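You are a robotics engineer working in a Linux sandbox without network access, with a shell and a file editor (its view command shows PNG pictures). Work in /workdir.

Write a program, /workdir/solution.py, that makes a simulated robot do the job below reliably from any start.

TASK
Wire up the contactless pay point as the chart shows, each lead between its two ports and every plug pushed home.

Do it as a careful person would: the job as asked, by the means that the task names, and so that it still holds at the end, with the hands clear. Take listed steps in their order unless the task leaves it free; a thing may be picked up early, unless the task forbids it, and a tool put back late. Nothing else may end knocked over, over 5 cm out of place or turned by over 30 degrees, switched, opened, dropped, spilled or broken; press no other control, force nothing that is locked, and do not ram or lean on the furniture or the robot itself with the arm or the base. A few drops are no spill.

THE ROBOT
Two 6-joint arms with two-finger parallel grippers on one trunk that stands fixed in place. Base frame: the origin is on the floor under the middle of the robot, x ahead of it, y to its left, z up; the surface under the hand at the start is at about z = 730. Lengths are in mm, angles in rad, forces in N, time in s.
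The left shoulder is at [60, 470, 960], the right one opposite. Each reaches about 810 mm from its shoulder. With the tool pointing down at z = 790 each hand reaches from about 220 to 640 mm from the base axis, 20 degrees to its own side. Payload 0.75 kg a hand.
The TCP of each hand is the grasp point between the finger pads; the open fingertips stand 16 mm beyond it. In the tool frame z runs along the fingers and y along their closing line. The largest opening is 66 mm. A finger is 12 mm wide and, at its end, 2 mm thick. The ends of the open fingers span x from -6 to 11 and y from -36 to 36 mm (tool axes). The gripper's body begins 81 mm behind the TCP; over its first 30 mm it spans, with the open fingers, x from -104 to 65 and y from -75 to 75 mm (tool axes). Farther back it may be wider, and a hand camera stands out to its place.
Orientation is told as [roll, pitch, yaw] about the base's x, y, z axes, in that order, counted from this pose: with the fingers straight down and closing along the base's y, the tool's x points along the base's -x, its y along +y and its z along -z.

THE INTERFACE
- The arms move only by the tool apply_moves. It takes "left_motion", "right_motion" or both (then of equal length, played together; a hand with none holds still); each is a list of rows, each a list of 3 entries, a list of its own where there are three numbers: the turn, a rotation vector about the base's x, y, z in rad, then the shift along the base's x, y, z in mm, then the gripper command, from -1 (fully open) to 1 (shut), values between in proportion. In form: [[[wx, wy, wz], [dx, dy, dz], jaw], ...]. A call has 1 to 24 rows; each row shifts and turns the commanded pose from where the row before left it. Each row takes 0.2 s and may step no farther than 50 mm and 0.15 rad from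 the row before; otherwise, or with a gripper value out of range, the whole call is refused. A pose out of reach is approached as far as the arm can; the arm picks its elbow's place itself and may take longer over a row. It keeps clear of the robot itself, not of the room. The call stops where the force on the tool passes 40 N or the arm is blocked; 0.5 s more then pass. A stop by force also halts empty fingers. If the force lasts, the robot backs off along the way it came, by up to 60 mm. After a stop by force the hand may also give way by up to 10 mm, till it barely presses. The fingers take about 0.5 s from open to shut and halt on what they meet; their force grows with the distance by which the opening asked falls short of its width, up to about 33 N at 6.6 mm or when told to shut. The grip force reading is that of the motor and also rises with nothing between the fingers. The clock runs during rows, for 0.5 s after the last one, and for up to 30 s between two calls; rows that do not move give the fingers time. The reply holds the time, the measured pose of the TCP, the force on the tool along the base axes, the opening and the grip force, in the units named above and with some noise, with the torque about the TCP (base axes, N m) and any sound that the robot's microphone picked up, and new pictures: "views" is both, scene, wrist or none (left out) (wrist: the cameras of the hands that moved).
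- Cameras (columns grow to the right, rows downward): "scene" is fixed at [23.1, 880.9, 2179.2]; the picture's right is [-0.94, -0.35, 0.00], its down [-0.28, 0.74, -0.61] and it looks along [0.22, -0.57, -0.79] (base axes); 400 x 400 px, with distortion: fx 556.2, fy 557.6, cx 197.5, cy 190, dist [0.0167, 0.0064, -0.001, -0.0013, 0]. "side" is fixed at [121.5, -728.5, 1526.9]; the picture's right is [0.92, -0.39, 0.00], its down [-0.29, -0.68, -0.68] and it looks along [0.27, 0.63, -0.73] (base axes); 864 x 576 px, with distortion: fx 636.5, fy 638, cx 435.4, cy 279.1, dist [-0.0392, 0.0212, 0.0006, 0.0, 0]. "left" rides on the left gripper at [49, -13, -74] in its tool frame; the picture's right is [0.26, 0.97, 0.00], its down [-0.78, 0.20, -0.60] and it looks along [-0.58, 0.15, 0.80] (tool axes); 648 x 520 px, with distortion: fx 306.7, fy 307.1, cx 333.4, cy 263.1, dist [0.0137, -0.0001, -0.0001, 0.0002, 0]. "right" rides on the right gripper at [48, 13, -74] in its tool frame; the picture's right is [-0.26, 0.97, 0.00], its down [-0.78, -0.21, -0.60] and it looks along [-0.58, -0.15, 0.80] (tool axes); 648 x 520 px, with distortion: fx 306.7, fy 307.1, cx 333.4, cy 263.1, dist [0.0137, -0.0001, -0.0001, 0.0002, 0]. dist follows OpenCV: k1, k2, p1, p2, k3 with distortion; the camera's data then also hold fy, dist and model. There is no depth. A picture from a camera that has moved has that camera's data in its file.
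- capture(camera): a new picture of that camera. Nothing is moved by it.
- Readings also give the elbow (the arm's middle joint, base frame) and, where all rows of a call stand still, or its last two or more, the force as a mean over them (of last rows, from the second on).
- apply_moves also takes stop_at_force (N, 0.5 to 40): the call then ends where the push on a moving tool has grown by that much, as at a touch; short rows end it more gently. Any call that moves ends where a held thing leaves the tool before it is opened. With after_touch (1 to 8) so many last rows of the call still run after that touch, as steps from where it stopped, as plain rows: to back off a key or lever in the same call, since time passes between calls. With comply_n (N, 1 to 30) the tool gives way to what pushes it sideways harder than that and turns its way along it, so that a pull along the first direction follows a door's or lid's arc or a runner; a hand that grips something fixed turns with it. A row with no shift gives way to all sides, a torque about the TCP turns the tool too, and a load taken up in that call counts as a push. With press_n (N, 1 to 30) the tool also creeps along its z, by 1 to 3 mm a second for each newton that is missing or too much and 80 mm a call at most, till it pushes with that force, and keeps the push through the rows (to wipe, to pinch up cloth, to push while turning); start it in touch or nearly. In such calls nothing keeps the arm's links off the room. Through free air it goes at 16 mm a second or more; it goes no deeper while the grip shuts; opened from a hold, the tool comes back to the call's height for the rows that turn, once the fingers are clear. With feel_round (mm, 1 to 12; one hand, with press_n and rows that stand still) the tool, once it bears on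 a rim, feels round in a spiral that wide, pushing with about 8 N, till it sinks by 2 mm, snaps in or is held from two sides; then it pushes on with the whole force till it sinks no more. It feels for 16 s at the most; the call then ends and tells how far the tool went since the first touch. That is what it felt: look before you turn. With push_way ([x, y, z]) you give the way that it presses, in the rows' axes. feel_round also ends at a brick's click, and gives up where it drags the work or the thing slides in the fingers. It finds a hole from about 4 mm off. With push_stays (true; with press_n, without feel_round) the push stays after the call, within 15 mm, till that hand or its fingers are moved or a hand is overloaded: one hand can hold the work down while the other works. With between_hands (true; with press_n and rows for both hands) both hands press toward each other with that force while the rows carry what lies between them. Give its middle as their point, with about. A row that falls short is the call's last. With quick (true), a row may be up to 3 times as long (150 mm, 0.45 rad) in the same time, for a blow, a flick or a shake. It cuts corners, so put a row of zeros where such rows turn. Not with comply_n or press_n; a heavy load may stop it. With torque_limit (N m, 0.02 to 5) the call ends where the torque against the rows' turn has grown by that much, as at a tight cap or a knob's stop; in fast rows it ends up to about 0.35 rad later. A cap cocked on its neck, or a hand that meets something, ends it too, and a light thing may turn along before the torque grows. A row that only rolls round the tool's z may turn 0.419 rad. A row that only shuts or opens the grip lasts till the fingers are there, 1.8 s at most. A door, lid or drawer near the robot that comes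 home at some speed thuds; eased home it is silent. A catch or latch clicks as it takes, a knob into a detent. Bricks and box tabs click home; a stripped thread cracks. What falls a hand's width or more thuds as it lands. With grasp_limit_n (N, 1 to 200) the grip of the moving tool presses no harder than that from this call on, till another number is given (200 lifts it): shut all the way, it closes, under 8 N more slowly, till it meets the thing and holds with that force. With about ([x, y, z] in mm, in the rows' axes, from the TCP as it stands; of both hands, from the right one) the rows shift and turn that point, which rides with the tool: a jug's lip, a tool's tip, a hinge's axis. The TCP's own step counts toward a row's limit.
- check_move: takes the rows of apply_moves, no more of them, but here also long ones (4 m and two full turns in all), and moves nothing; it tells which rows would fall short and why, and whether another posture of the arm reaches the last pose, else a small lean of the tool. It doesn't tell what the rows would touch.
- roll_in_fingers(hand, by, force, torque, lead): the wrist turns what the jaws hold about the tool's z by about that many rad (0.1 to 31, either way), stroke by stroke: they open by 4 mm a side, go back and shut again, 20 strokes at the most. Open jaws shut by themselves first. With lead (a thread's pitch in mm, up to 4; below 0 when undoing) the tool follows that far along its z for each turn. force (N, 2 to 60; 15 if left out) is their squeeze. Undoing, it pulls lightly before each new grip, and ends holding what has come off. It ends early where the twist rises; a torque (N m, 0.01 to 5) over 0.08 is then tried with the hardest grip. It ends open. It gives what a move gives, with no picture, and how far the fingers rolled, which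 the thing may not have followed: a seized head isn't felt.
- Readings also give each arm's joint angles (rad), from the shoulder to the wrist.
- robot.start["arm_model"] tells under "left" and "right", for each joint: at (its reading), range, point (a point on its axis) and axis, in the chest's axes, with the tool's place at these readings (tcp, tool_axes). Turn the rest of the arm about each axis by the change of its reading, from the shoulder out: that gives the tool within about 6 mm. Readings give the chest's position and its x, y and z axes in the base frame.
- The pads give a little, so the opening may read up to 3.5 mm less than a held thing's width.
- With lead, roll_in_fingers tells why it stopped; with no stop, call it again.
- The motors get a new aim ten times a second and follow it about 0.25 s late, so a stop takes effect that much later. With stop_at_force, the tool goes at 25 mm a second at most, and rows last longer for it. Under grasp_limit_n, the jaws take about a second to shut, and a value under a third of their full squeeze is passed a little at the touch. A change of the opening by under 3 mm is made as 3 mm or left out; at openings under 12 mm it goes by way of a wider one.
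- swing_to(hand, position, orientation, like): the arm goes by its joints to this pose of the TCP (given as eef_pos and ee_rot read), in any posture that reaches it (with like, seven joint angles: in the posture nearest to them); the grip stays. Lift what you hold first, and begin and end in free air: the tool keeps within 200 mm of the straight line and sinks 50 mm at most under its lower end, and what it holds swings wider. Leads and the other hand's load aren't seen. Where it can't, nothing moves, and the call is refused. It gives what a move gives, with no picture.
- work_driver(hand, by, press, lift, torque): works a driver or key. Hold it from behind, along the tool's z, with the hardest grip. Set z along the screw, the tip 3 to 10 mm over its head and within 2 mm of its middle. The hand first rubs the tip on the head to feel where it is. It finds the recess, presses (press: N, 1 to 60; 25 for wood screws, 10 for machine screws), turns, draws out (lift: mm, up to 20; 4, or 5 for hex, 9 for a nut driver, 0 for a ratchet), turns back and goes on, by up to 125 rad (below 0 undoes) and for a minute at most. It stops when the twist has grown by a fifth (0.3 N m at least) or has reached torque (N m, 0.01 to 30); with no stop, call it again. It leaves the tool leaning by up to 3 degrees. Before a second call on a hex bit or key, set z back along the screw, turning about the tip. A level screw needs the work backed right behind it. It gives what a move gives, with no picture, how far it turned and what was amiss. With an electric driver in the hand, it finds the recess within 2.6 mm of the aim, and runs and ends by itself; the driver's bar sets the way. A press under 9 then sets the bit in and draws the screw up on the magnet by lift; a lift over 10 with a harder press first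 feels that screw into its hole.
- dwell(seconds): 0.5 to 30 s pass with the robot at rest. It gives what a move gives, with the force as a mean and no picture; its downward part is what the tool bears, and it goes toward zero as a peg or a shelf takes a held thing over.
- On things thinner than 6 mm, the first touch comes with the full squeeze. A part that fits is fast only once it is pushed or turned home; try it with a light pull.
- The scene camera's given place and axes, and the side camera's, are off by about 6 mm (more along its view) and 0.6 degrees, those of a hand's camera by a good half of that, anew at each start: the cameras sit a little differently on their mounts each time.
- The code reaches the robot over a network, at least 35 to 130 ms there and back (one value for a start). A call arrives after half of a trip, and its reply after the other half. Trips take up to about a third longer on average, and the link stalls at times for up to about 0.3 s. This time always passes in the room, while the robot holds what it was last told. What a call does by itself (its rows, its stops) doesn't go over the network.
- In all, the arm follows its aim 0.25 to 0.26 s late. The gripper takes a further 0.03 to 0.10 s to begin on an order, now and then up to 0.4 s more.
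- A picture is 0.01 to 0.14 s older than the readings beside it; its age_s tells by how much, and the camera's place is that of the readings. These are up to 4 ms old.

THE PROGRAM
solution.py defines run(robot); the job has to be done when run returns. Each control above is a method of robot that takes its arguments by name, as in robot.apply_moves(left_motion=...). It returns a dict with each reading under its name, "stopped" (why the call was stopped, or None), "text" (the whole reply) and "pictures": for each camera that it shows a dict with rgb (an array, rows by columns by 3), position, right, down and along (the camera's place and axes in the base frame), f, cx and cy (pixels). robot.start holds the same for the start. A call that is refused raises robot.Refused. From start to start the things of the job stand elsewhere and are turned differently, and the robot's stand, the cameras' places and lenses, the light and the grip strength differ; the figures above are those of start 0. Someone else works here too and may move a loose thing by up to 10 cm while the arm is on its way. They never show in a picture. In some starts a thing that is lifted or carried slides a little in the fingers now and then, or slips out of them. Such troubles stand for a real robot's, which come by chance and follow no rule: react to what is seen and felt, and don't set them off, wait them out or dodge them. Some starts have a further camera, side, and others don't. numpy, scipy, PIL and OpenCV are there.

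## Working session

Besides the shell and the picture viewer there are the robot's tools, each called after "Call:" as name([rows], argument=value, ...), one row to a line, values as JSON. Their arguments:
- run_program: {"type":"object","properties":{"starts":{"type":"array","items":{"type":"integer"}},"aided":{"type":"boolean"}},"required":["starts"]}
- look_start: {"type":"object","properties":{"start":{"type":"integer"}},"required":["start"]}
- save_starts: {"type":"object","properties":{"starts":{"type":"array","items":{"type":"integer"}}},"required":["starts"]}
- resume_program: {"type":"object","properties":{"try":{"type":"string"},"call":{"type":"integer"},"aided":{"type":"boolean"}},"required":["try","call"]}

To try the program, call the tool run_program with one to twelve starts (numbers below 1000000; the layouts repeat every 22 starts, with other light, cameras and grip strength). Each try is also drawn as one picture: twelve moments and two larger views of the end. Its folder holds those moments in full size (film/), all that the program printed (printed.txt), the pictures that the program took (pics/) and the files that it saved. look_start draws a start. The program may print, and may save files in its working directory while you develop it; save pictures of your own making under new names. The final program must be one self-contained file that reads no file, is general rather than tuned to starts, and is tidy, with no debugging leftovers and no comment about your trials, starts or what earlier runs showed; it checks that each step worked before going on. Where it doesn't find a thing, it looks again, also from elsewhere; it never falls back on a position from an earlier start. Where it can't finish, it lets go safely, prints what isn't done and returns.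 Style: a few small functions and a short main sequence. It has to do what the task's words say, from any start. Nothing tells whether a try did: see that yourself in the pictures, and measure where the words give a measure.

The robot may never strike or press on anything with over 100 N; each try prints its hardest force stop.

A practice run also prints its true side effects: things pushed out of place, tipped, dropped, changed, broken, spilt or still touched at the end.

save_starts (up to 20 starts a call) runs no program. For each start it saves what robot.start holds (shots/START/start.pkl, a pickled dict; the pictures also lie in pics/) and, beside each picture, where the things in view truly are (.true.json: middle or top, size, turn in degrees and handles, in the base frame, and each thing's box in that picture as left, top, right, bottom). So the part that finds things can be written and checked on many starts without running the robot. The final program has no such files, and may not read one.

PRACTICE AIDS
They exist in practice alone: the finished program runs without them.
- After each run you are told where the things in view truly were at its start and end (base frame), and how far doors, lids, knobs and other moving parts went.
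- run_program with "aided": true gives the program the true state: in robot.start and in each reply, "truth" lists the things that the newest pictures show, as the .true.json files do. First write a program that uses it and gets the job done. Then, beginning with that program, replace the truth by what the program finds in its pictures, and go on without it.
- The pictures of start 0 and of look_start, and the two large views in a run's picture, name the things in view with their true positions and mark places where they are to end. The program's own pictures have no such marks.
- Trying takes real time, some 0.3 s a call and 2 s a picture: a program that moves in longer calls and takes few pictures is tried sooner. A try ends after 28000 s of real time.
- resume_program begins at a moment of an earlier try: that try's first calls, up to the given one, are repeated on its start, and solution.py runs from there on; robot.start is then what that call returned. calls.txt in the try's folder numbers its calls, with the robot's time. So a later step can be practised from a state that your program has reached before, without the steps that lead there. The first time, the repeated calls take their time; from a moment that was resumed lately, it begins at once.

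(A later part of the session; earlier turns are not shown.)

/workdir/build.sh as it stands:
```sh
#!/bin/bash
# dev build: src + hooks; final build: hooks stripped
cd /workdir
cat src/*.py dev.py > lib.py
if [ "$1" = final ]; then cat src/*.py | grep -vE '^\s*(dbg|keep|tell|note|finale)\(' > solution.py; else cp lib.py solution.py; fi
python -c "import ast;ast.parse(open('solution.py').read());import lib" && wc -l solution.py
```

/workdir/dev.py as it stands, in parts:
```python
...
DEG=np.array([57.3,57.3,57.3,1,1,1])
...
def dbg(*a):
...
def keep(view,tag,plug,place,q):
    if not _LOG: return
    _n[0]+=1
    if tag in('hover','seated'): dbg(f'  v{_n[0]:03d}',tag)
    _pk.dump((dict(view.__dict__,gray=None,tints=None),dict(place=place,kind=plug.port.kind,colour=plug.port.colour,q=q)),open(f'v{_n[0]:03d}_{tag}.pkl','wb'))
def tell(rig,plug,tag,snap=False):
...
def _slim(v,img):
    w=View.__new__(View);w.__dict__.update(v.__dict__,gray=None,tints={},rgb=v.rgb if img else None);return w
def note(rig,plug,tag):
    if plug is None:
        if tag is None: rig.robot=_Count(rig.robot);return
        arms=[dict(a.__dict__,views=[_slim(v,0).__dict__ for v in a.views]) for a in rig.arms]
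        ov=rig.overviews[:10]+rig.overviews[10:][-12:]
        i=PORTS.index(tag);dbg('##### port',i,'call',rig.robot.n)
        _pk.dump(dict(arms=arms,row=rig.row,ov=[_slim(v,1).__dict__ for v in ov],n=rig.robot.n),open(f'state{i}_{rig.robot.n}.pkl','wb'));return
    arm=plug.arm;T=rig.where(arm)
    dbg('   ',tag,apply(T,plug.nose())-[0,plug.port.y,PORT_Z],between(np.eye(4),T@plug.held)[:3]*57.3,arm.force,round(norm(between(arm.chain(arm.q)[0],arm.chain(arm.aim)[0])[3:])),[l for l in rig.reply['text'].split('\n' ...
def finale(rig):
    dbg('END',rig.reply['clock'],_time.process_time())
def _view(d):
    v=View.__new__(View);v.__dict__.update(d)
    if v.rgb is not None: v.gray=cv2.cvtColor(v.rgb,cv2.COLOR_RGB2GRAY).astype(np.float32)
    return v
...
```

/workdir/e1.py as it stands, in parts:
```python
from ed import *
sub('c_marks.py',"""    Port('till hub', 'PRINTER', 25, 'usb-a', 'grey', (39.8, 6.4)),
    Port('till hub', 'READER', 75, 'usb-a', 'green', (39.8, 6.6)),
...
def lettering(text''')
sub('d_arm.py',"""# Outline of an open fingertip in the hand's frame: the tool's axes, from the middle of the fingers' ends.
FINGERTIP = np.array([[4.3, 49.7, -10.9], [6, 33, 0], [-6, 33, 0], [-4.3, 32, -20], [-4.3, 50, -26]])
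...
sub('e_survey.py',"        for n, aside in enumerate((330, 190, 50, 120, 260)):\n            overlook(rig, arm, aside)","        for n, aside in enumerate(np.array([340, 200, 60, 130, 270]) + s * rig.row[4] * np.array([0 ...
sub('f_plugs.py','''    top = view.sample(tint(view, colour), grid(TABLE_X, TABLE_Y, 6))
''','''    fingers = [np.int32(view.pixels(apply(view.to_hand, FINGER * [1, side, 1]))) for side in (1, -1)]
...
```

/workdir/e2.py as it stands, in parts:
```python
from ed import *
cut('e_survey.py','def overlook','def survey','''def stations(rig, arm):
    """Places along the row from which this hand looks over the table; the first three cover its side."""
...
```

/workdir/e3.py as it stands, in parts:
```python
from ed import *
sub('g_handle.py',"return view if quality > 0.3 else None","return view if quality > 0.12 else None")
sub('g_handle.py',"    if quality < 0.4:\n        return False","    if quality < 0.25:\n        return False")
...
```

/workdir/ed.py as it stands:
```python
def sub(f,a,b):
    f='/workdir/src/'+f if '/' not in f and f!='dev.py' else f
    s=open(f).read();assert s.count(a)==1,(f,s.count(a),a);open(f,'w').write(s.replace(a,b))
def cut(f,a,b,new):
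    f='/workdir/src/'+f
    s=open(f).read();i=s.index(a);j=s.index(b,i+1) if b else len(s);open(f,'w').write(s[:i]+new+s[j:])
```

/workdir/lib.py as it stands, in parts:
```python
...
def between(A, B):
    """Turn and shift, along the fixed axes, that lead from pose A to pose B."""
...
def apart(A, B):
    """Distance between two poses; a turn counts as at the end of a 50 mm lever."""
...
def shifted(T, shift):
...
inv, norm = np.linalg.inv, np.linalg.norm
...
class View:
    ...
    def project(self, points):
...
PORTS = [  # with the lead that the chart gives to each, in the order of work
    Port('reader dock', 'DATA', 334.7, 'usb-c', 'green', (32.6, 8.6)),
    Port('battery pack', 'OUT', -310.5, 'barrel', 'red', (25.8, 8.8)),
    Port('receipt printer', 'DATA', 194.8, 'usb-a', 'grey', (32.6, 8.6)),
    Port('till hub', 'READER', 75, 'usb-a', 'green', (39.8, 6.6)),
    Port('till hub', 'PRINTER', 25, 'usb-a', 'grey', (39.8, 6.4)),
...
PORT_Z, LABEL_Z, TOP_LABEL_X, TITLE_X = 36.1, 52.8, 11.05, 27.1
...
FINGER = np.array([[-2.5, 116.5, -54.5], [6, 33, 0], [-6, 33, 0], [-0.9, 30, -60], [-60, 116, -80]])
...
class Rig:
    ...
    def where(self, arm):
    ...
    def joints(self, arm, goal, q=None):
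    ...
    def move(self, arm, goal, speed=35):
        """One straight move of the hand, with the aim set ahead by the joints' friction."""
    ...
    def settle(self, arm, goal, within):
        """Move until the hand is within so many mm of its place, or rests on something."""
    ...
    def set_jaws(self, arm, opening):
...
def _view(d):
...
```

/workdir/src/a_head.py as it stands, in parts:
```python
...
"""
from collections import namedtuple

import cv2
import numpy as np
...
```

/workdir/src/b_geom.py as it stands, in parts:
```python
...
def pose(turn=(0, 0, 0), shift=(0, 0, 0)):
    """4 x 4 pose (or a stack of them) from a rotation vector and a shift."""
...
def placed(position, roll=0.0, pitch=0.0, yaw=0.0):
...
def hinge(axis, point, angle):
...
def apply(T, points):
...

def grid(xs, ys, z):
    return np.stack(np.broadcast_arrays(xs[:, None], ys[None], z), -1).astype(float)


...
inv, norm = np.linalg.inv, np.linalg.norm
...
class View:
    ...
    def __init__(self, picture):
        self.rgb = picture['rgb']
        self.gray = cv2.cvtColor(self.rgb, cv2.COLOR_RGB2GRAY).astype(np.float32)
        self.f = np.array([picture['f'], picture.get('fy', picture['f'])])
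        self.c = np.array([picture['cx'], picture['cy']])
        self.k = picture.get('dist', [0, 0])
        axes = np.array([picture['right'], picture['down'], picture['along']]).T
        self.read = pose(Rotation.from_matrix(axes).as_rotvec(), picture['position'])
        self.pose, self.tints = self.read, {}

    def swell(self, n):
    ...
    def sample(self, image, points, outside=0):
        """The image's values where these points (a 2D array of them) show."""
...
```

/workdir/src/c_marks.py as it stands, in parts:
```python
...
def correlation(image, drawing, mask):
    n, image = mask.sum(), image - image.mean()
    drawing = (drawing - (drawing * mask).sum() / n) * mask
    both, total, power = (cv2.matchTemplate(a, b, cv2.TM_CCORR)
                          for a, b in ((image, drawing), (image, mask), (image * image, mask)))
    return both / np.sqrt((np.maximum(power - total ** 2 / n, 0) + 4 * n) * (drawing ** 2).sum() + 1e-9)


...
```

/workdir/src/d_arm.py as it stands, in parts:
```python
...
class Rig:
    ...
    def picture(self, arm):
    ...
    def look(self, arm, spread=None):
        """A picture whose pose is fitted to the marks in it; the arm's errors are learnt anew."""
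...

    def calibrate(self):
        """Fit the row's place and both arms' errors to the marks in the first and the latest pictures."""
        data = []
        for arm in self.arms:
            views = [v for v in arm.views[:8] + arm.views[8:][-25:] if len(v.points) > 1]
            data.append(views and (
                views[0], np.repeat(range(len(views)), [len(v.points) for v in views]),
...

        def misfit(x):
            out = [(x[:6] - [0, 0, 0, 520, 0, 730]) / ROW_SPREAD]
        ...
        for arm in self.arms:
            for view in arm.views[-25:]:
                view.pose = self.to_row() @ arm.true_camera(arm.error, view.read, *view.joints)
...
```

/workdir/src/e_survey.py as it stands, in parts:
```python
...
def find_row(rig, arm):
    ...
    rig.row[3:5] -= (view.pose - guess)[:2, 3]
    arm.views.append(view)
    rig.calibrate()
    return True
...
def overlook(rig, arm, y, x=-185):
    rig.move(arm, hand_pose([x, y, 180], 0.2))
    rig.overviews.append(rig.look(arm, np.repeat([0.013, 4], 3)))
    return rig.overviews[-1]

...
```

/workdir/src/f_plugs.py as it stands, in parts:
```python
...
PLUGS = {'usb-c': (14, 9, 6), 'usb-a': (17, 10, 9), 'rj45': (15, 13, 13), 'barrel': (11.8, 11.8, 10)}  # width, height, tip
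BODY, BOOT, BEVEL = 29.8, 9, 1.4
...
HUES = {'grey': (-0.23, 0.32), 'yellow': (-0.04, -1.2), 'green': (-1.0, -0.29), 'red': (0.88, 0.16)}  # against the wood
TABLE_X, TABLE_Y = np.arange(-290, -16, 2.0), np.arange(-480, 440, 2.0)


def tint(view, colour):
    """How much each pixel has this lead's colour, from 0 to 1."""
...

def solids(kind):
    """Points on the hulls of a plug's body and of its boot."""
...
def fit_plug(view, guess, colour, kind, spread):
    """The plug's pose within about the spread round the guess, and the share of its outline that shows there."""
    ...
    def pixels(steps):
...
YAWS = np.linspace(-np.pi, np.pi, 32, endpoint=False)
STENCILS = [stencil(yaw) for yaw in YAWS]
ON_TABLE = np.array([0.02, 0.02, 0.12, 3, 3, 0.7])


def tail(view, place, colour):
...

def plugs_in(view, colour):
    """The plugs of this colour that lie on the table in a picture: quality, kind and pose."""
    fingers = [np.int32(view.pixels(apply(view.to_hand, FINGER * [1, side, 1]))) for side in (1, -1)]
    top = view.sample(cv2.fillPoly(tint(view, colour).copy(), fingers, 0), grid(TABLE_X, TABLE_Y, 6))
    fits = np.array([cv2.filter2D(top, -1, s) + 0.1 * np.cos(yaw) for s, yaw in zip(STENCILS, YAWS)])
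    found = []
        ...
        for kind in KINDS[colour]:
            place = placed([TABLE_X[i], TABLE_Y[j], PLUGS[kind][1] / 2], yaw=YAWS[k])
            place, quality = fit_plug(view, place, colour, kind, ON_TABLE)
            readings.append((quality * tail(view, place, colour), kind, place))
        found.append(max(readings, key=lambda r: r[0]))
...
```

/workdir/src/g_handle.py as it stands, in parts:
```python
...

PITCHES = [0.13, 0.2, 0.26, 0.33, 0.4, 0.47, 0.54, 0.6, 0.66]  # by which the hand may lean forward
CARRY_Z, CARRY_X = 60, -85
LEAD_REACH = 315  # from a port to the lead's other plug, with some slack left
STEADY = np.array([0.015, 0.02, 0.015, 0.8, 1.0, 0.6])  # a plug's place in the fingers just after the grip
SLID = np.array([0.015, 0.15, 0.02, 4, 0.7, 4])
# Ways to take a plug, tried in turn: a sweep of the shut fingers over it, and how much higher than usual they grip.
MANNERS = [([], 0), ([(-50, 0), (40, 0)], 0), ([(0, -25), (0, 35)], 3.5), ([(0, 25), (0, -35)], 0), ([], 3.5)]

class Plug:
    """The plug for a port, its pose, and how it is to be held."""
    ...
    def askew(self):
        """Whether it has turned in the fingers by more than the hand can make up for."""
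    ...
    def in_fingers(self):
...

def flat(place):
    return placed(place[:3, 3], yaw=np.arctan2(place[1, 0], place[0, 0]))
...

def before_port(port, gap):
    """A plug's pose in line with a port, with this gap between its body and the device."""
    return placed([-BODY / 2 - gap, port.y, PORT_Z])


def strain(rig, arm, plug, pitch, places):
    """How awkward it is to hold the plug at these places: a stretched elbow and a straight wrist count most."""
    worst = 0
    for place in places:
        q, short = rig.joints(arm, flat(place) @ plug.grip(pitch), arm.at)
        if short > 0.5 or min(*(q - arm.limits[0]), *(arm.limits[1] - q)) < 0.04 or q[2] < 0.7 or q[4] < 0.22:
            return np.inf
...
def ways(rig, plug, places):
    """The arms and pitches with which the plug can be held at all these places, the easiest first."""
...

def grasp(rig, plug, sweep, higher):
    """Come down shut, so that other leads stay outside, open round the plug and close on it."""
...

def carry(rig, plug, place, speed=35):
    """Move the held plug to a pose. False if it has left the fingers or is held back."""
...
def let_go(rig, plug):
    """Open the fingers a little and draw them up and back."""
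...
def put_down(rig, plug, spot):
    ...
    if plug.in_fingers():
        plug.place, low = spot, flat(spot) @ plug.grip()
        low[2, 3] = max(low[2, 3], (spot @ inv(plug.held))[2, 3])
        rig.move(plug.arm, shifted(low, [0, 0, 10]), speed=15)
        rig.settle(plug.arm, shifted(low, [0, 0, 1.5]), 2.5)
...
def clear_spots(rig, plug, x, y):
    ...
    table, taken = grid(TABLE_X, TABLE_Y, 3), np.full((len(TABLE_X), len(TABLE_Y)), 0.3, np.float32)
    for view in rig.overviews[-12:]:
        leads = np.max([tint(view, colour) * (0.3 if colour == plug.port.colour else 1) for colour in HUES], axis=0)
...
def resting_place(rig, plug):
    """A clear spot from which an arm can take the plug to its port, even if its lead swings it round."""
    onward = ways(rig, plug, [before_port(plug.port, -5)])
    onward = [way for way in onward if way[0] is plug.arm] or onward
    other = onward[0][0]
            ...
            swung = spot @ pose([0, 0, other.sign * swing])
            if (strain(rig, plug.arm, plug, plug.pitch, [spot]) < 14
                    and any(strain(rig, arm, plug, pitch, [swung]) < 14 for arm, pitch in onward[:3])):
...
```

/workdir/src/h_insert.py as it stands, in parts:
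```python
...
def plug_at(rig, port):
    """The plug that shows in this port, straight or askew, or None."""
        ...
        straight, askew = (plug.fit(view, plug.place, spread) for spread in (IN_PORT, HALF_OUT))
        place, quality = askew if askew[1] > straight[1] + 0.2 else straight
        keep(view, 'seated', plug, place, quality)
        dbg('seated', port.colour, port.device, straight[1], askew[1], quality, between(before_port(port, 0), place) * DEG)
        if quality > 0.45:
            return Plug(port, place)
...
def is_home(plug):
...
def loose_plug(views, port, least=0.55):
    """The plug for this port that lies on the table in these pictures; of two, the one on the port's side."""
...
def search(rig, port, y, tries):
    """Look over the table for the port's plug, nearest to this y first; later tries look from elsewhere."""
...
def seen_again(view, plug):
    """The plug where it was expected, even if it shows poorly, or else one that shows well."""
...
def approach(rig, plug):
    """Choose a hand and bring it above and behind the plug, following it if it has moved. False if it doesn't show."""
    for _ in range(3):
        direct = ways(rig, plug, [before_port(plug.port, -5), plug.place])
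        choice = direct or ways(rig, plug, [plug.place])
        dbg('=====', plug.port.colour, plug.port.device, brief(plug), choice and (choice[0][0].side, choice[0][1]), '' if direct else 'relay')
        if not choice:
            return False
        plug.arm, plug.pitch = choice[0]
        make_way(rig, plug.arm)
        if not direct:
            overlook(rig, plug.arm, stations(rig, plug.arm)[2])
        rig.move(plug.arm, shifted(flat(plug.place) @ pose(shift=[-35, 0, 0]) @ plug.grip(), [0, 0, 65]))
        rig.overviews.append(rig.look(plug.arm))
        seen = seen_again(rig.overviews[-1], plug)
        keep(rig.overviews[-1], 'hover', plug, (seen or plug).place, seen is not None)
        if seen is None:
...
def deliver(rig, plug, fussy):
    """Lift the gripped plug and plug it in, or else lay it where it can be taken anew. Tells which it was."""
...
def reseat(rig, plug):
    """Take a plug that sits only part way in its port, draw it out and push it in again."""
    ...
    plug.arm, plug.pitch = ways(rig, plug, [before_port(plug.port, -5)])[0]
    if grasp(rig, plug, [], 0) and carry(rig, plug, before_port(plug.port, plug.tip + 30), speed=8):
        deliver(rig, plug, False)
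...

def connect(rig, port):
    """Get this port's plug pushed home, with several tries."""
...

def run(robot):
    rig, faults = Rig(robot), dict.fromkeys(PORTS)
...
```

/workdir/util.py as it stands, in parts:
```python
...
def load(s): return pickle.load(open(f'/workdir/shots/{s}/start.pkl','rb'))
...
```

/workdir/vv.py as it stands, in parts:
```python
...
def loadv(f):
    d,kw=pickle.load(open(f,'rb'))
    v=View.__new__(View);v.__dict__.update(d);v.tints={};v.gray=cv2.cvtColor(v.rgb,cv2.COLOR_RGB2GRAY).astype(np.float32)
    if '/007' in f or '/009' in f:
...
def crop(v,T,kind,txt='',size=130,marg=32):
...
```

View /workdir/tmp/m1.png

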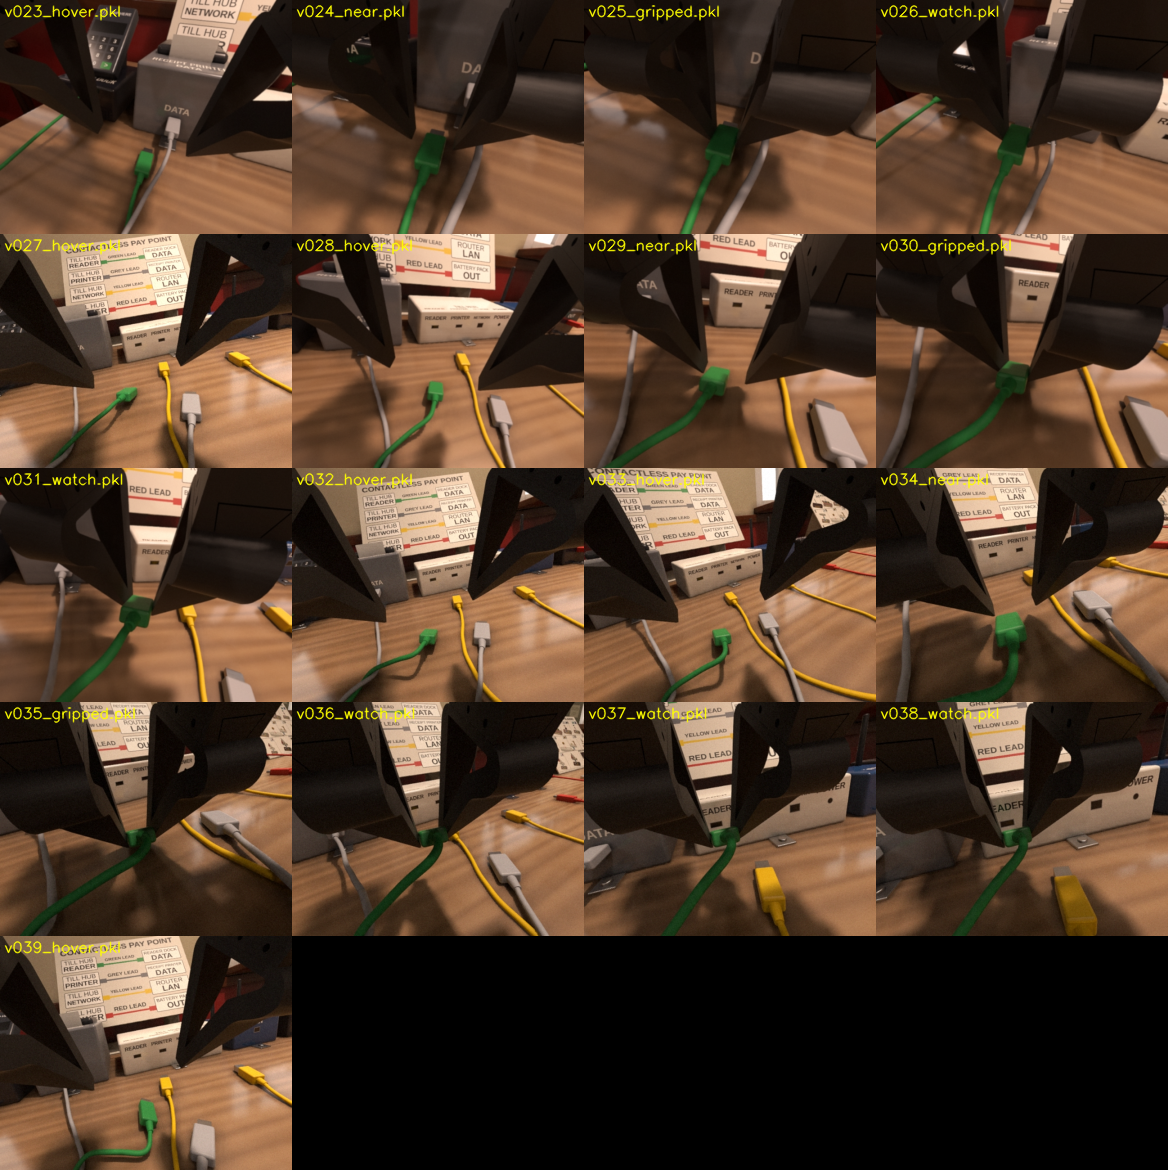

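```bash
cd /workdir && mkdir -p bak/020 && cp -r src dev.py bak/020/ && cat > e4.py <<'EOF'
from ed import *
# A. memory
sub('a_head.py','from collections import namedtuple\n','from collections import namedtuple\nfrom functools import lru_cache\n')
sub('b_geom.py',"cv2.cvtColor(self.rgb, cv2.COLOR_RGB2GRAY).astype(np.float32)","cv2.cvtColor(self.rgb, cv2.COLOR_RGB2GRAY)")
sub('b_geom.py',"        self.read = pose(Rotation.from_matrix(axes).as_rotvec(), picture['position'])\n        self.pose, self.tints = self.read, {}\n",
 "        self.pose = self.read = pose(Rotation.from_matrix(axes).as_rotvec(), picture['position'])\n")
sub('c_marks.py',"    n, image = mask.sum(), image - image.mean()","    n, image = mask.sum(), np.float32(image - image.mean())")
sub('d_arm.py',"        arm.views.append(view)\n        self.calibrate()","        arm.views = arm.views[:8] + arm.views[8:][-24:] + [view]\n        self.calibrate()")
sub('d_arm.py',"for v in arm.views[:8] + arm.views[8:][-25:] if","for v in arm.views if")
sub('d_arm.py',"for view in arm.views[-25:]:","for view in arm.views:")
sub('d_arm.py',"    def calibrate(self):\n        \"\"\"Fit the row's place and both arms' errors to the marks in the first and the latest pictures.\"\"\"",
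 "    def calibrate(self):\n        \"\"\"Fit the row's place and both arms' errors to the marks in their first and latest pictures.\"\"\"")
sub('d_arm.py',"    def calibrate(self):","""    def overview(self, arm, spread=None):
        \"\"\"A look at the table, which is kept to tell later where the leads lie.\"\"\"
        self.overviews = self.overviews[-11:] + [self.look(arm, spread)]
        return self.overviews[-1]

    def calibrate(self):""")
sub('e_survey.py',"    rig.overviews.append(rig.look(arm, np.repeat([0.013, 4], 3)))\n    return rig.overviews[-1]","    return rig.overview(arm, np.repeat([0.013, 4], 3))")
cut('f_plugs.py','def tint','def solids','''@lru_cache(maxsize=8)
def tint(view, colour):
    """How much each pixel has this lead's colour, from 0 to 1."""
    table = view.sample(view.rgb, grid(TABLE_X[::3], TABLE_Y[::3], 0)).reshape(-1, 3)
    wood = np.median(np.r_[table[table.sum(1) > 170], [[137, 104, 74]]], axis=0)
    light = np.log((cv2.GaussianBlur(np.float32(view.rgb), (0, 0), 0.8) + 4) / np.float32(wood))
    x, y = np.float32(HUES[colour]) / norm(HUES[colour]) ** 2
    red, blue = light[..., 0] - light[..., 1], light[..., 2] - light[..., 1]
    along, across = red * x + blue * y, red * y - blue * x
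    bright = np.clip(4 * (light.mean(2) + DARKEST[colour]), 0, 1)
    return np.float32(np.clip(1.7 * along - 0.45, 0, 1) * np.clip(2 - 4 * abs(across), 0, 1) * bright)


''')
sub('f_plugs.py',"TABLE_X, TABLE_Y =","DARKEST = {'grey': 0.65, 'yellow': 1.5, 'green': 1.8, 'red': 2.2}  # below the wood's brightness; both are logarithms\nTABLE_X, TABLE_Y =")
sub('g_handle.py',"rig.overviews[-12:]","rig.overviews")
sub('dev.py',"ov=rig.overviews[:10]+rig.overviews[10:][-12:]","ov=rig.overviews")
sub('dev.py',"gray=None,tints={},","gray=None,")
sub('dev.py',"cv2.COLOR_RGB2GRAY).astype(np.float32)","cv2.COLOR_RGB2GRAY)")
sub('dev.py',"_time.process_time())","_time.process_time(),__import__('resource').getrusage(0).ru_maxrss//1024)")
# B. propped plugs
sub('f_plugs.py',"def plugs_in(",'''def fit_lying(view, guess, colour, kind, spread):
    """Fit a plug on the table: flat, or with its back held up by its lead where that fits clearly better."""
    flat = placed([*guess[:2, 3], PLUGS[kind][1] / 2], yaw=heading(guess))
    best = fit_plug(view, flat, colour, kind, spread)
    if best[1] < 0.75:
        propped = hinge(flat[:3, 1], apply(flat, [BODY / 2, 0, -flat[2, 3]]), 0.3) @ flat
        place, quality = fit_plug(view, propped, colour, kind, PROPPED)
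        if quality > best[1] + 0.15:
            return place, quality
    return best


def plugs_in(''')
sub('f_plugs.py',"ON_TABLE = np.array([0.02, 0.02, 0.12, 3, 3, 0.7])\n","ON_TABLE = np.array([0.02, 0.02, 0.12, 3, 3, 0.7])\nPROPPED = np.array([0.2, 0.2, 0.15, 4, 4, 1])\n")
sub('f_plugs.py',"""            place = placed([TABLE_X[i], TABLE_Y[j], PLUGS[kind][1] / 2], yaw=YAWS[k])
            place, quality = fit_plug(view, place, colour, kind, ON_TABLE)
""","""            place, quality = fit_lying(view, placed([TABLE_X[i], TABLE_Y[j], 0], yaw=YAWS[k]), colour, kind, ON_TABLE)
""")
sub('b_geom.py',"def grid(","""def heading(T):
    return np.arctan2(T[1, 0], T[0, 0])


def dip(T):
    \"\"\"By how much the pose's x points downward.\"\"\"
    return -np.arcsin(T[2, 0])


def grid(""")
EOF
python e4.py && sed -i 's/;v.tints={};v.gray=cv2.cvtColor(v.rgb,cv2.COLOR_RGB2GRAY).astype(np.float32)/;v.gray=cv2.cvtColor(v.rgb,cv2.COLOR_RGB2GRAY)/' vv.py && sed -i 's/rig.overviews.append(rig.look(plug.arm))/rig.overview(plug.arm)/' src/h_insert.py && ./build.sh && cat > t43.py <<'EOF'
from vv import *
import time
ims=[]
for f in sorted(glob.glob('runs/020_start58/v0[23]*_[hn][oe]*.pkl'))[2:]:
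    v,kw=loadv(f);t=time.time()
    if 'hover' in f:
        r=[x for x in plugs_in(v,kw['colour']) if norm((x[2]-kw['place'])[:2,3])<40]
        if not r: print(f,'none');continue
        q,kind,T=max(r,key=lambda x:x[0])
    else:
        T,q=fit_lying(v,kw['place'],kw['colour'],kw['kind'],np.array([0.1, 0.05, 0.05, 3, 3, 1.2]));kind=kw['kind']
    print(f[-14:],f'{q:.2f}',kind,T[:3,3].round(1),np.degrees(Rotation.from_matrix(T[:3,:3]).as_euler('xyz')).round(),round(time.time()-t,2))
    ims.append(crop(v,T,kind,f'{f[-14:-4]} {q:.2f}',200))
montage(ims,5)
EOF
python t43.py
```

```text
1217 solution.py
/v024_near.pkl 1.00 usb-a [-58.1 218.1   3.8] [2. 0. 3.] 0.18
v027_hover.pkl 0.98 usb-a [-121.3  114.7    9. ] [ -1.  21. -24.] 0.77
v028_hover.pkl 1.00 usb-a [-121.6  113.8    9.7] [ -0.  22. -23.] 0.38
/v029_near.pkl 0.82 usb-a [-119.4  118.1    9.4] [ -0.  21. -22.] 0.24
v032_hover.pkl 0.90 usb-a [-149.5  114.5    9.1] [  7.  24. -17.] 0.39
v033_hover.pkl 0.85 usb-a [-150.4  113.9    9.4] [  8.  24. -16.] 1.38
/v034_near.pkl 0.90 usb-a [-154.3  120.7    7.7] [ -0.  14. -16.] 0.19
v039_hover.pkl 0.63 usb-c [-115.3   87.4   10.4] [-13.  15.  -8.] 1.39
```

View /workdir/tmp/m1.png

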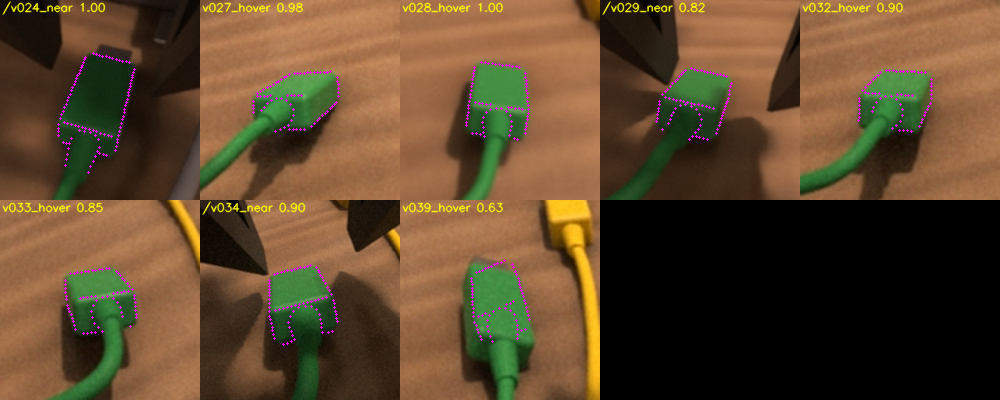

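```bash
cd /workdir && cat > t44.py <<'EOF'
from vv import *
v,kw=loadv('runs/020_start58/v039_hover.pkl')
ims=[]
flat=placed([*kw['place'][:2,3],5],yaw=heading(kw['place']))
print(flat[:3,3])
for nm,g,sp in (('flat',flat,ON_TABLE),('up',hinge(flat[:3,1],apply(flat,[-BODY/2,0,-5]),-0.3)@flat,PROPPED),('flatP',flat,PROPPED),('high',shifted(flat,[0,0,10]),PROPPED*[1,1,1,2,2,6])):
    T,q=fit_plug(v,g,'green','usb-a',sp)
    print(nm,f'{q:.2f}',T[:3,3].round(1),np.degrees(Rotation.from_matrix(T[:3,:3]).as_euler('xyz')).round())
    ims.append(crop(v,T,'usb-a',f'{nm} {q:.2f}',300,50))
montage(ims,4)
EOF
python t44.py
```

```text
[-113.36992399   88.19153223    5.        ]
flat 0.41 [-113.5   88.1    5.3] [ 0.  0. -8.]
up 0.96 [-117.2   89.2    7.8] [27.  2. -7.]
flatP 0.97 [-114.8   88.9    5.8] [27. -1. -7.]
high 0.99 [-116.3   89.1    7.1] [27.  1. -7.]
```

View /workdir/tmp/m1.png

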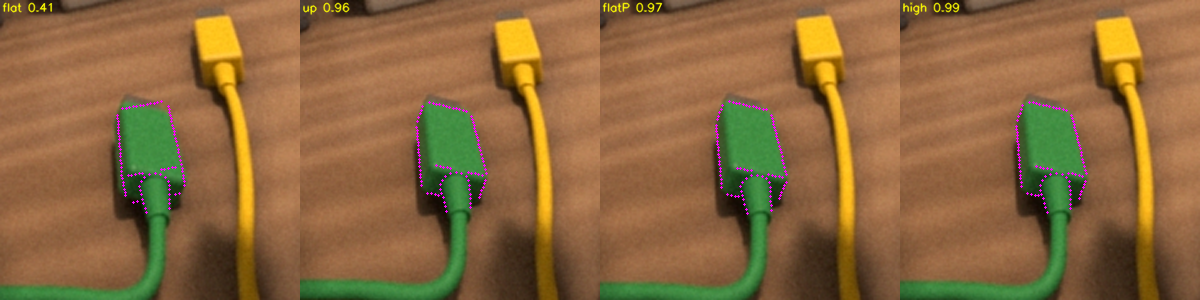

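```bash
cd /workdir && cat > e5.py <<'EOF'
from ed import *
cut('f_plugs.py','def fit_lying','def plugs_in','''def fit_lying(view, guess, colour, kind, spread):
    """Fit a loose plug. Its lead may have rolled it or may hold up its back: take that if it fits clearly better."""
    place, quality = fit_plug(view, guess, colour, kind, spread)
    for tilt in (0, 0.3):
        if quality < 0.75:
            tilted = guess @ hinge(np.array([0, 1, 0]), np.array([BODY, 0, -PLUGS[kind][1]]) / 2, tilt)
            other = fit_plug(view, tilted, colour, kind, PROPPED)
            if other[1] > max(quality + 0.2, 0.65):
                place, quality = other
    return place, quality


''')
sub('f_plugs.py',"""            place, quality = fit_lying(view, placed([TABLE_X[i], TABLE_Y[j], 0], yaw=YAWS[k]), colour, kind, ON_TABLE)
""","""            place = placed([TABLE_X[i], TABLE_Y[j], PLUGS[kind][1] / 2], yaw=YAWS[k])
            place, quality = fit_lying(view, place, colour, kind, ON_TABLE)
""")
EOF
python e5.py && ./build.sh && cat > t45.py <<'EOF'
from vv import *
ims=[];n=0
for f in sorted(glob.glob('runs/0[12][09]*/v*_[hn][oe]*.pkl')):
    v,kw=loadv(f)
    if kw['place'][2,3]>20: continue
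    n+=1
    g=placed([*kw['place'][:2,3],PLUGS[kw['kind']][1]/2],yaw=heading(kw['place']))
    sp=ON_TABLE if 'hover' in f else np.array([0.1, 0.05, 0.05, 3, 3, 1.2])
    q0=fit_plug(v,g,kw['colour'],kw['kind'],sp)[1]
    if q0>=.75: continue
    T,q=fit_lying(v,g,kw['colour'],kw['kind'],sp);e=np.degrees(Rotation.from_matrix(T[:3,:3]).as_euler('xyz')).round()
    if q>q0 and 'start58' not in f or q<.5: ims.append(crop(v,T,kw['kind'],f"{f.split('/')[1][9:]} {f.split('/')[-1][1:6]} {q0:.1f}>{q:.1f} {e[0]:.0f} {e[1]:.0f}",170))
print(n,len(ims))
montage(ims,7)
EOF
python t45.py
```

```text
1218 solution.py
269 16
```

View /workdir/tmp/m1.png

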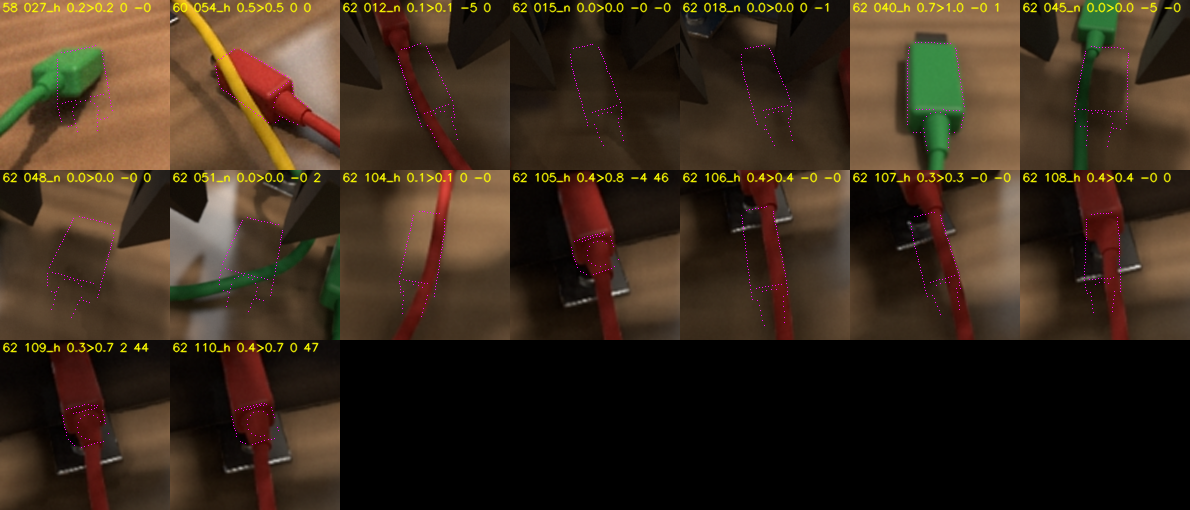

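```bash
cd /workdir && cat > e6.py <<'EOF'
from ed import *
sub('f_plugs.py',"""    fingers = [np.int32(view.pixels(apply(view.to_hand, FINGER * [1, side, 1]))) for side in (1, -1)]
    top = view.sample(cv2.fillPoly(tint(view, colour).copy(), fingers, 0), grid(TABLE_X, TABLE_Y, 6))
""","""    others = [view.pixels(apply(view.to_hand, FINGER * [1, side, 1])) for side in (1, -1)]
    others += [view.project(apply(before_port(p, 0), solids(p.kind)[0])) for p in PORTS if p.colour == colour]
    masks = [cv2.convexHull(np.int32(np.clip(spots, -9000, 9000))) for spots in others]
    top = view.sample(cv2.fillPoly(tint(view, colour).copy(), masks, 0), grid(TABLE_X, TABLE_Y, 6))
""")
sub('f_plugs.py',"            if other[1] > max(quality + 0.2, 0.65):","            if other[1] > max(quality + 0.2, 0.65) and abs(dip(other[0])) < 0.6:")
sub('g_handle.py','''def before_port(port, gap):
    """A plug's pose in line with a port, with this gap between its body and the device."""
    return placed([-BODY / 2 - gap, port.y, PORT_Z])


''','')
sub('f_plugs.py','def solids(','''def before_port(port, gap):
    """A plug's pose in line with a port, with this gap between its body and the device."""
    return placed([-BODY / 2 - gap, port.y, PORT_Z])


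def solids(''')
sub('g_handle.py',"0.6, 0.66]  # by which the hand may lean forward","0.6, 0.66, 0.73, 0.8]  # by which the hand leans forward on a plug")
cut('g_handle.py',"# Ways to take a plug","class Plug","""STROKES = [[(-50, 0), (40, 0)], [(0, -25), (0, 35)], [(0, 25), (0, -35)]]  # over a plug: along it and across


""")
cut('g_handle.py',"def flat(","def strain","""def upright(place):
    \"\"\"The pose without its roll, and level unless it clearly dips.\"\"\"
    return placed(place[:3, 3], 0, dip(place) * (abs(dip(place)) > 0.12), heading(place))


def aloft(place):
    return placed([min(place[0, 3], CARRY_X), place[1, 3], CARRY_Z], yaw=heading(place))


""")
sub('g_handle.py',"""    for place in places:
        q, short = rig.joints(arm, flat(place) @ plug.grip(pitch), arm.at)
""","""    for place in map(upright, places):
        if not 0.1 < pitch - dip(place) < (0.68 if place[2, 3] < 20 else 0.85):
            return np.inf
        q, short = rig.joints(arm, place @ plug.grip(pitch), arm.at)
""")
cut('g_handle.py',"def grasp(","def carry",'''def sweep(rig, plug, stroke):
    """Brush over the plug with the shut fingers, to push off a lead that lies on it."""
    top = placed([*plug.place[:2, 3], 1.5 * plug.height + 1], yaw=heading(plug.place))
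    start, end = (top @ pose(shift=[x, y, 0]) @ plug.grip(min(plug.pitch, 0.66)) for x, y in stroke)
    rig.set_jaws(plug.arm, 0)
    for hand, height in ((start, 45), (start, 0), (end, 0), (end, 45)):
        rig.move(plug.arm, shifted(hand, [min(-25 - hand[0, 3], 0), 0, height]), speed=12)
    rig.set_jaws(plug.arm, 66)


def grasp(rig, plug, higher=0):
    """Come down shut, so that other leads stay outside, open round the plug and close on it."""
    arm, expected = plug.arm, plug.place
    over = shifted(upright(expected) @ plug.grip(), [0, 0, plug.height + 2 + 10 * abs(dip(expected))])
    rig.set_jaws(arm, 0)
    rig.move(arm, shifted(over, [0, 0, 5]), speed=15)
    rig.settle(arm, over, 2)
    rig.set_jaws(arm, plug.width + 14)
    view = rig.look(arm)
    plug.place, quality = fit_lying(view, expected, plug.port.colour, plug.port.kind, NEAR)
    keep(view, 'near', plug, plug.place, quality)
    dbg('!near', quality, between(expected, plug.place) * DEG) if quality < 0.5 or apart(expected, plug.place) > 8 else 0
    if quality < 0.25 or abs((inv(expected) @ plug.place)[1, 3]) > 6:
        return False
    grip = shifted(upright(plug.place) @ plug.grip(), [0, 0, higher])
    rig.move(arm, shifted(grip, [0, 0, 6]), speed=10)
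    rig.settle(arm, grip, 1.4)
    dbg('down', between(grip, rig.where(arm)) * DEG, arm.force)
    rig.set_jaws(arm, 0)
    if arm.opening > plug.width + 0.4:  # a lead that lies beside the plug is pinched too
        dbg('!wide', arm.opening)
        rig.set_jaws(arm, arm.opening + 5)
        rig.move(arm, shifted(grip, [0, 0, 3.5 - higher]), speed=10)
        rig.set_jaws(arm, 0)
    along, _, up = (plug.grip() @ inv(rig.where(arm)) @ plug.place)[:3, 3]
    plug.held = inv(plug.grip()) @ pose(shift=[along, 0, up])
    dbg('grip', plug.port.colour, plug.port.kind, quality, along, up, arm.opening, plug.width)
    tell(rig, plug, 'gripped', True)
    return plug.in_fingers()


''')
sub('g_handle.py',"STEADY =","NEAR = np.array([0.1, 0.05, 0.05, 3, 3, 1.2])  # a plug's place when the fingers have come down to it\nSTEADY =")
sub('g_handle.py','''        plug.place, low = spot, flat(spot) @ plug.grip()
        low[2, 3] = max(low[2, 3], (spot @ inv(plug.held))[2, 3])
''','''        plug.place, low = spot, upright(spot) @ plug.grip(min(plug.pitch, 0.68 + max(dip(spot), 0)))
        low[2, 3] = max(low[2, 3], (spot @ inv(plug.held))[2, 3])
''')
sub('g_handle.py',"strain(rig, plug.arm, plug, plug.pitch, [spot]) < 14","strain(rig, plug.arm, plug, min(plug.pitch, 0.66), [spot]) < 14")
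sub('g_handle.py',"    onward = ways(rig, plug, [before_port(plug.port, -5)])\n","    onward = [way for way in ways(rig, plug, [before_port(plug.port, -5)]) if way[1] < 0.68]\n")
sub('h_insert.py',"""        rig.move(plug.arm, shifted(flat(plug.place) @ pose(shift=[-35, 0, 0]) @ plug.grip(), [0, 0, 65]))
        rig.overview(plug.arm)
        seen = seen_again(rig.overviews[-1], plug)
""","""        rig.move(plug.arm, shifted(upright(plug.place) @ pose(shift=[-35, 0, 0]) @ plug.grip(), [0, 0, 65]))
        seen = seen_again(rig.overview(plug.arm), plug)
""")
sub('h_insert.py',"grasp(rig, plug, [], 0) and","grasp(rig, plug) and")
sub('h_insert.py',"""        place, quality = askew if askew[1] > straight[1] + 0.2 else straight""","""        place, quality = askew if askew[1] > max(straight[1] + 0.2, 0.5) else straight""")
sub('h_insert.py',"        if quality > 0.45:","        if quality > 0.38:")
cut('h_insert.py',"def connect(","def run(",'''def connect(rig, port, plug=None):
    """Get this port's plug pushed home, with several tries."""
    note(rig, None, (port, plug))
    y, misses, sweeps, blocked = port.y, 0, 0, False
    for tries in range(12):
        plug = plug or search(rig, port, y, tries)
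        if plug is None or not approach(rig, plug):
            y, plug = plug.place[1, 3] if plug else y, None
        elif blocked:
            dbg('!sweep')
            sweep(rig, plug, STROKES[sweeps % len(STROKES)])
            sweeps, blocked = sweeps + 1, False
        elif not grasp(rig, plug, 2 * (misses % 2)):
            let_go(rig, plug)
            misses += 1
            blocked = misses % 3 == 0
        else:
            outcome = deliver(rig, plug, sweeps < len(STROKES))
            blocked = outcome == 'covered'
            if outcome in ('in', 'lost'):
                y, plug = rig.where(plug.arm)[1, 3], None
                if plug_at(rig, port):
                    return


''')
sub('h_insert.py',"""        for _ in range(3):
            for port, plug in faults.items():
                reseat(rig, plug) if plug else connect(rig, port)
            dbg('===== check')
            faults = {port: plug for port in PORTS if not is_home(plug := plug_at(rig, port))}
            if not faults:
                break
""","""        for port, plug in work_order(rig):
            connect(rig, port, plug)
        for repairs_left in (3, 2, 1, 0):
            dbg('===== check')
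            faults = {port: plug for port in PORTS if not is_home(plug := plug_at(rig, port))}
            if not faults or not repairs_left:
                break
            for port, plug in faults.items():
                reseat(rig, plug) if plug else connect(rig, port)
""")
sub('h_insert.py',"def run(robot):",'''def work_order(rig):
    """The ports in turn, each with its plug as the survey shows it."""
    order = [(port, loose_plug(rig.overviews, port)) for port in PORTS]
    (reader, _), (_, grey) = order[3:5]
    if grey and grey.place[1, 3] > reader.y - 10:  # the green lead would close round that plug
        order[3:5] = order[4], order[3]
    return order


def run(robot):''')
sub('dev.py',"i=PORTS.index(tag);","i=PORTS.index(tag[0]);")
EOF
python e6.py && ./build.sh && python - <<'EOF'
import json,glob,numpy as np
f=sorted(glob.glob('/workdir/shots/0/pics/*.true.json'));print(f[:2])
print(open(f[0]).read()[:600])
EOF
cat t37.py
```

```text
1247 solution.py
['/workdir/shots/0/pics/000_left.true.json', '/workdir/shots/0/pics/000_right.true.json']
{"time_s": 0.0, "things": [{"name": "green lead", "centre": [362.0, 215.0, 732.0], "corners": [[292.0, 208.0, 732.0], [415.0, 118.0, 735.0], [473.0, 219.0, 734.0], [347.0, 283.0, 732.0]], "top_z": 735.0, "box": [358, 120, 498, 248]}, {"name": "green plug", "centre": [491.0, 208.0, 734.0], "size": [14.0, 9.0, 46.0], "yaw": -120.0, "tilt": 90, "foot_top_z": [730.0, 739.0], "box": [387, 246, 413, 266]}, {"name": "green plug", "centre": [435.0, 107.0, 735.0], "size": [17.0, 10.0, 49.0], "yaw": -120.0, "tilt": 90, "foot_top_z": [730.0, 740.0], "box": [331, 197, 360, 225]}, {"name": "grey lead", "ce
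from vv import *
import json
for d in sorted(glob.glob(sys.argv[1])):
    s=int(d.split('start')[-1])%22
    f=glob.glob(d+'/state0_*.pkl')
    if not f: continue
    st=pickle.load(open(f[0],'rb'));vs=[lib._view(x) for x in st['ov']];row=st['row']
    T={}
    for f in sorted(glob.glob(f'shots/{s}/pics/*.true.json')):
        for t in json.load(open(f))['things']:
            if 'plug' in t['name']: T[(t['name'],tuple(np.round(t['centre'])))]=t
    o=f'{d[5:]:12s}'
    for col in ('green','grey','yellow','red'):
        F=[plugs_in(v,col) for v in vs];used=set()
        for t in sorted([t for t in T.values() if t['name']==col+' plug'],key=lambda t:-t['centre'][1]):
            qs=[(f[0],f[1]) for g in F for f in g if norm(f[2][:2,3]+row[3:5]-t['centre'][:2])<22]
            o+=' '+(f'{max(qs)[0]:.2f}{max(qs)[1][-1]}x{sum(q>.55 for q,_ in qs)}' if qs else '-------')
        fal=[f[0] for g in F for f in g if all(norm(f[2][:2,3]+row[3:5]-t['centre'][:2])>=22 for t in T.values() if t['name']==col+' plug')]
        o+=f' F{max(fal+[0]):.2f} |'
    print(o)
```

```bash
cd /workdir && time python t37.py 'runs/020*'
```

```text
020_start52  1.00cx3 1.00ax4 F0.00 | 0.98ax2 0.97ax3 F0.45 | 1.005x3 0.975x4 F0.00 | 0.98lx3 0.97lx3 F0.54 |
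020_start53  1.00cx3 1.00ax3 F0.02 | 0.97ax4 0.94ax3 F0.14 | 0.975x3 1.005x3 F0.32 | 1.00lx3 1.00lx3 F0.62 |
020_start55  0.68ax2 0.99ax3 F0.00 | 1.00ax4 1.00ax4 F0.37 | 0.995x4 0.975x3 F0.10 | 0.88lx3 1.00lx3 F0.45 |
020_start57  1.00cx2 1.00ax3 F0.09 | 0.90ax3 1.00ax2 F0.04 | 1.005x3 0.975x1 F0.25 | 1.00lx4 1.00lx2 F0.53 |
020_start58  1.00cx3 1.00ax4 F0.00 | 0.97ax4 0.89ax2 F0.35 | 0.975x4 0.955x3 F0.00 | 0.99lx3 1.00lx2 F0.58 |
020_start59  1.00cx3 1.00ax3 F0.17 | 1.00ax3 1.00ax2 F0.01 | 0.965x4 1.005x3 F0.00 | 0.75lx1 1.00lx3 F0.60 |
020_start60  1.00cx2 1.00ax3 F0.00 | 1.00ax3 0.93ax4 F0.32 | 0.995x4 1.005x4 F0.03 | 0.98lx4 1.00lx3 F0.68 |
020_start61  0.99cx3 0.99ax3 F0.00 | 0.91ax3 0.96ax3 F0.00 | 1.005x4 0.975x4 F0.40 | 0.99lx3 1.00lx3 F0.57 |
020_start62  1.00cx3 1.00ax3 F0.00 | 0.85ax4 0.95ax3 F0.33 | 0.995x4 0.945x4 F0.00 | 0.96lx3 1.00lx3 F0.43 |
020_start63  1.00cx2 1.00ax3 F0.03 | 0.82ax3 0.66ax2 F0.46 | 1.005x3 1.005x3 F0.06 | 1.00lx4 1.00lx3 F0.54 |
real	1m27.758s
user	1m23.524s
sys	0m0.290s
```

```bash
cd /workdir && cat > t46.py <<'EOF'
from vv import *
import json
ims=[]
for d in sorted(glob.glob(sys.argv[1])):
    s=int(d.split('start')[-1])%22
    f=glob.glob(d+'/state0_*.pkl')
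    st=pickle.load(open(f[0],'rb'));vs=[lib._view(x) for x in st['ov']];row=st['row']
    T={}
    for f in sorted(glob.glob(f'shots/{s}/pics/*.true.json')):
        for t in json.load(open(f))['things']:
            if 'plug' in t['name']: T[(t['name'],tuple(np.round(t['centre'])))]=t
    for col in ('green','grey','red'):
        for v in vs:
            for q,k,P in plugs_in(v,col):
                tr=[t for t in T.values() if t['name']==col+' plug' and norm(P[:2,3]+row[3:5]-t['centre'][:2])<22]
                if (not tr and q>.44) or (tr and col=='green' and q>.4 and PLUGS[k][0]!=tr[0]['size'][0]):
                    ims.append(crop(v,P,k,f'{d[-2:]} {k} {q:.2f} {P[0,3]:.0f},{P[1,3]:.0f} {np.degrees(dip(P)):.0f}',170,45))
montage(ims[:28],7)
EOF
python t46.py 'runs/020*'
```

```text
(no output)
```

View /workdir/tmp/m1.png

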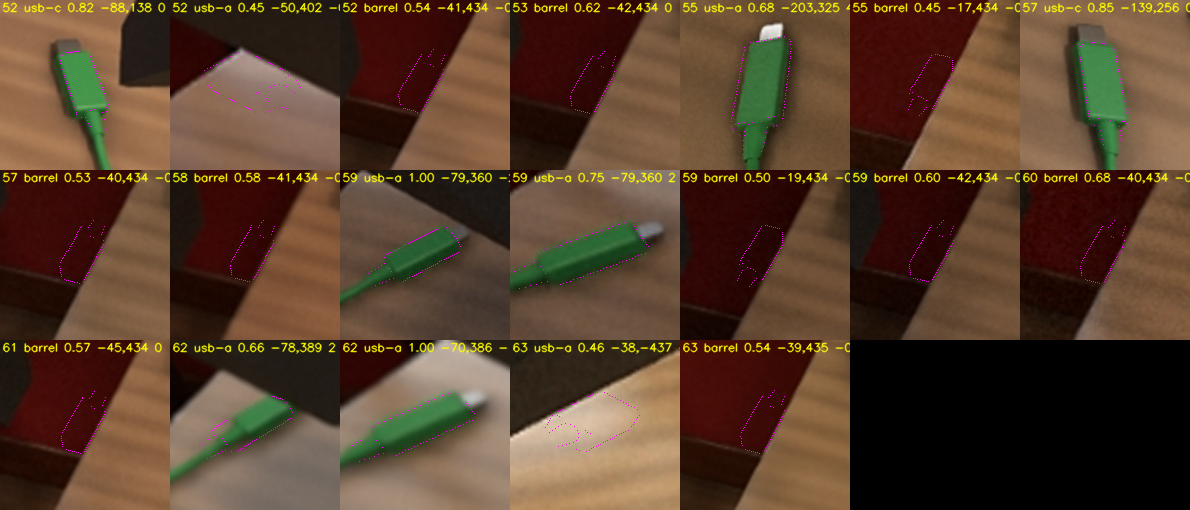

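```bash
cd /workdir && sed -i 's/np.arange(-480, 440, 2.0)/np.arange(-480, 418, 2.0)/' src/f_plugs.py && ./build.sh && python t37.py 'runs/020_start6[01]' && rm -rf runs/00[0-9]_* runs/01[0-8]_*
```

```text
1247 solution.py
020_start60  1.00cx2 0.99ax3 F0.00 | 1.00ax3 0.93ax4 F0.31 | 0.995x4 1.005x4 F0.03 | 0.98lx4 1.00lx3 F0.00 |
020_start61  0.99cx3 0.99ax3 F0.00 | 0.91ax3 0.96ax2 F0.00 | 1.005x4 0.975x4 F0.44 | 0.99lx3 1.00lx3 F0.01 |
```

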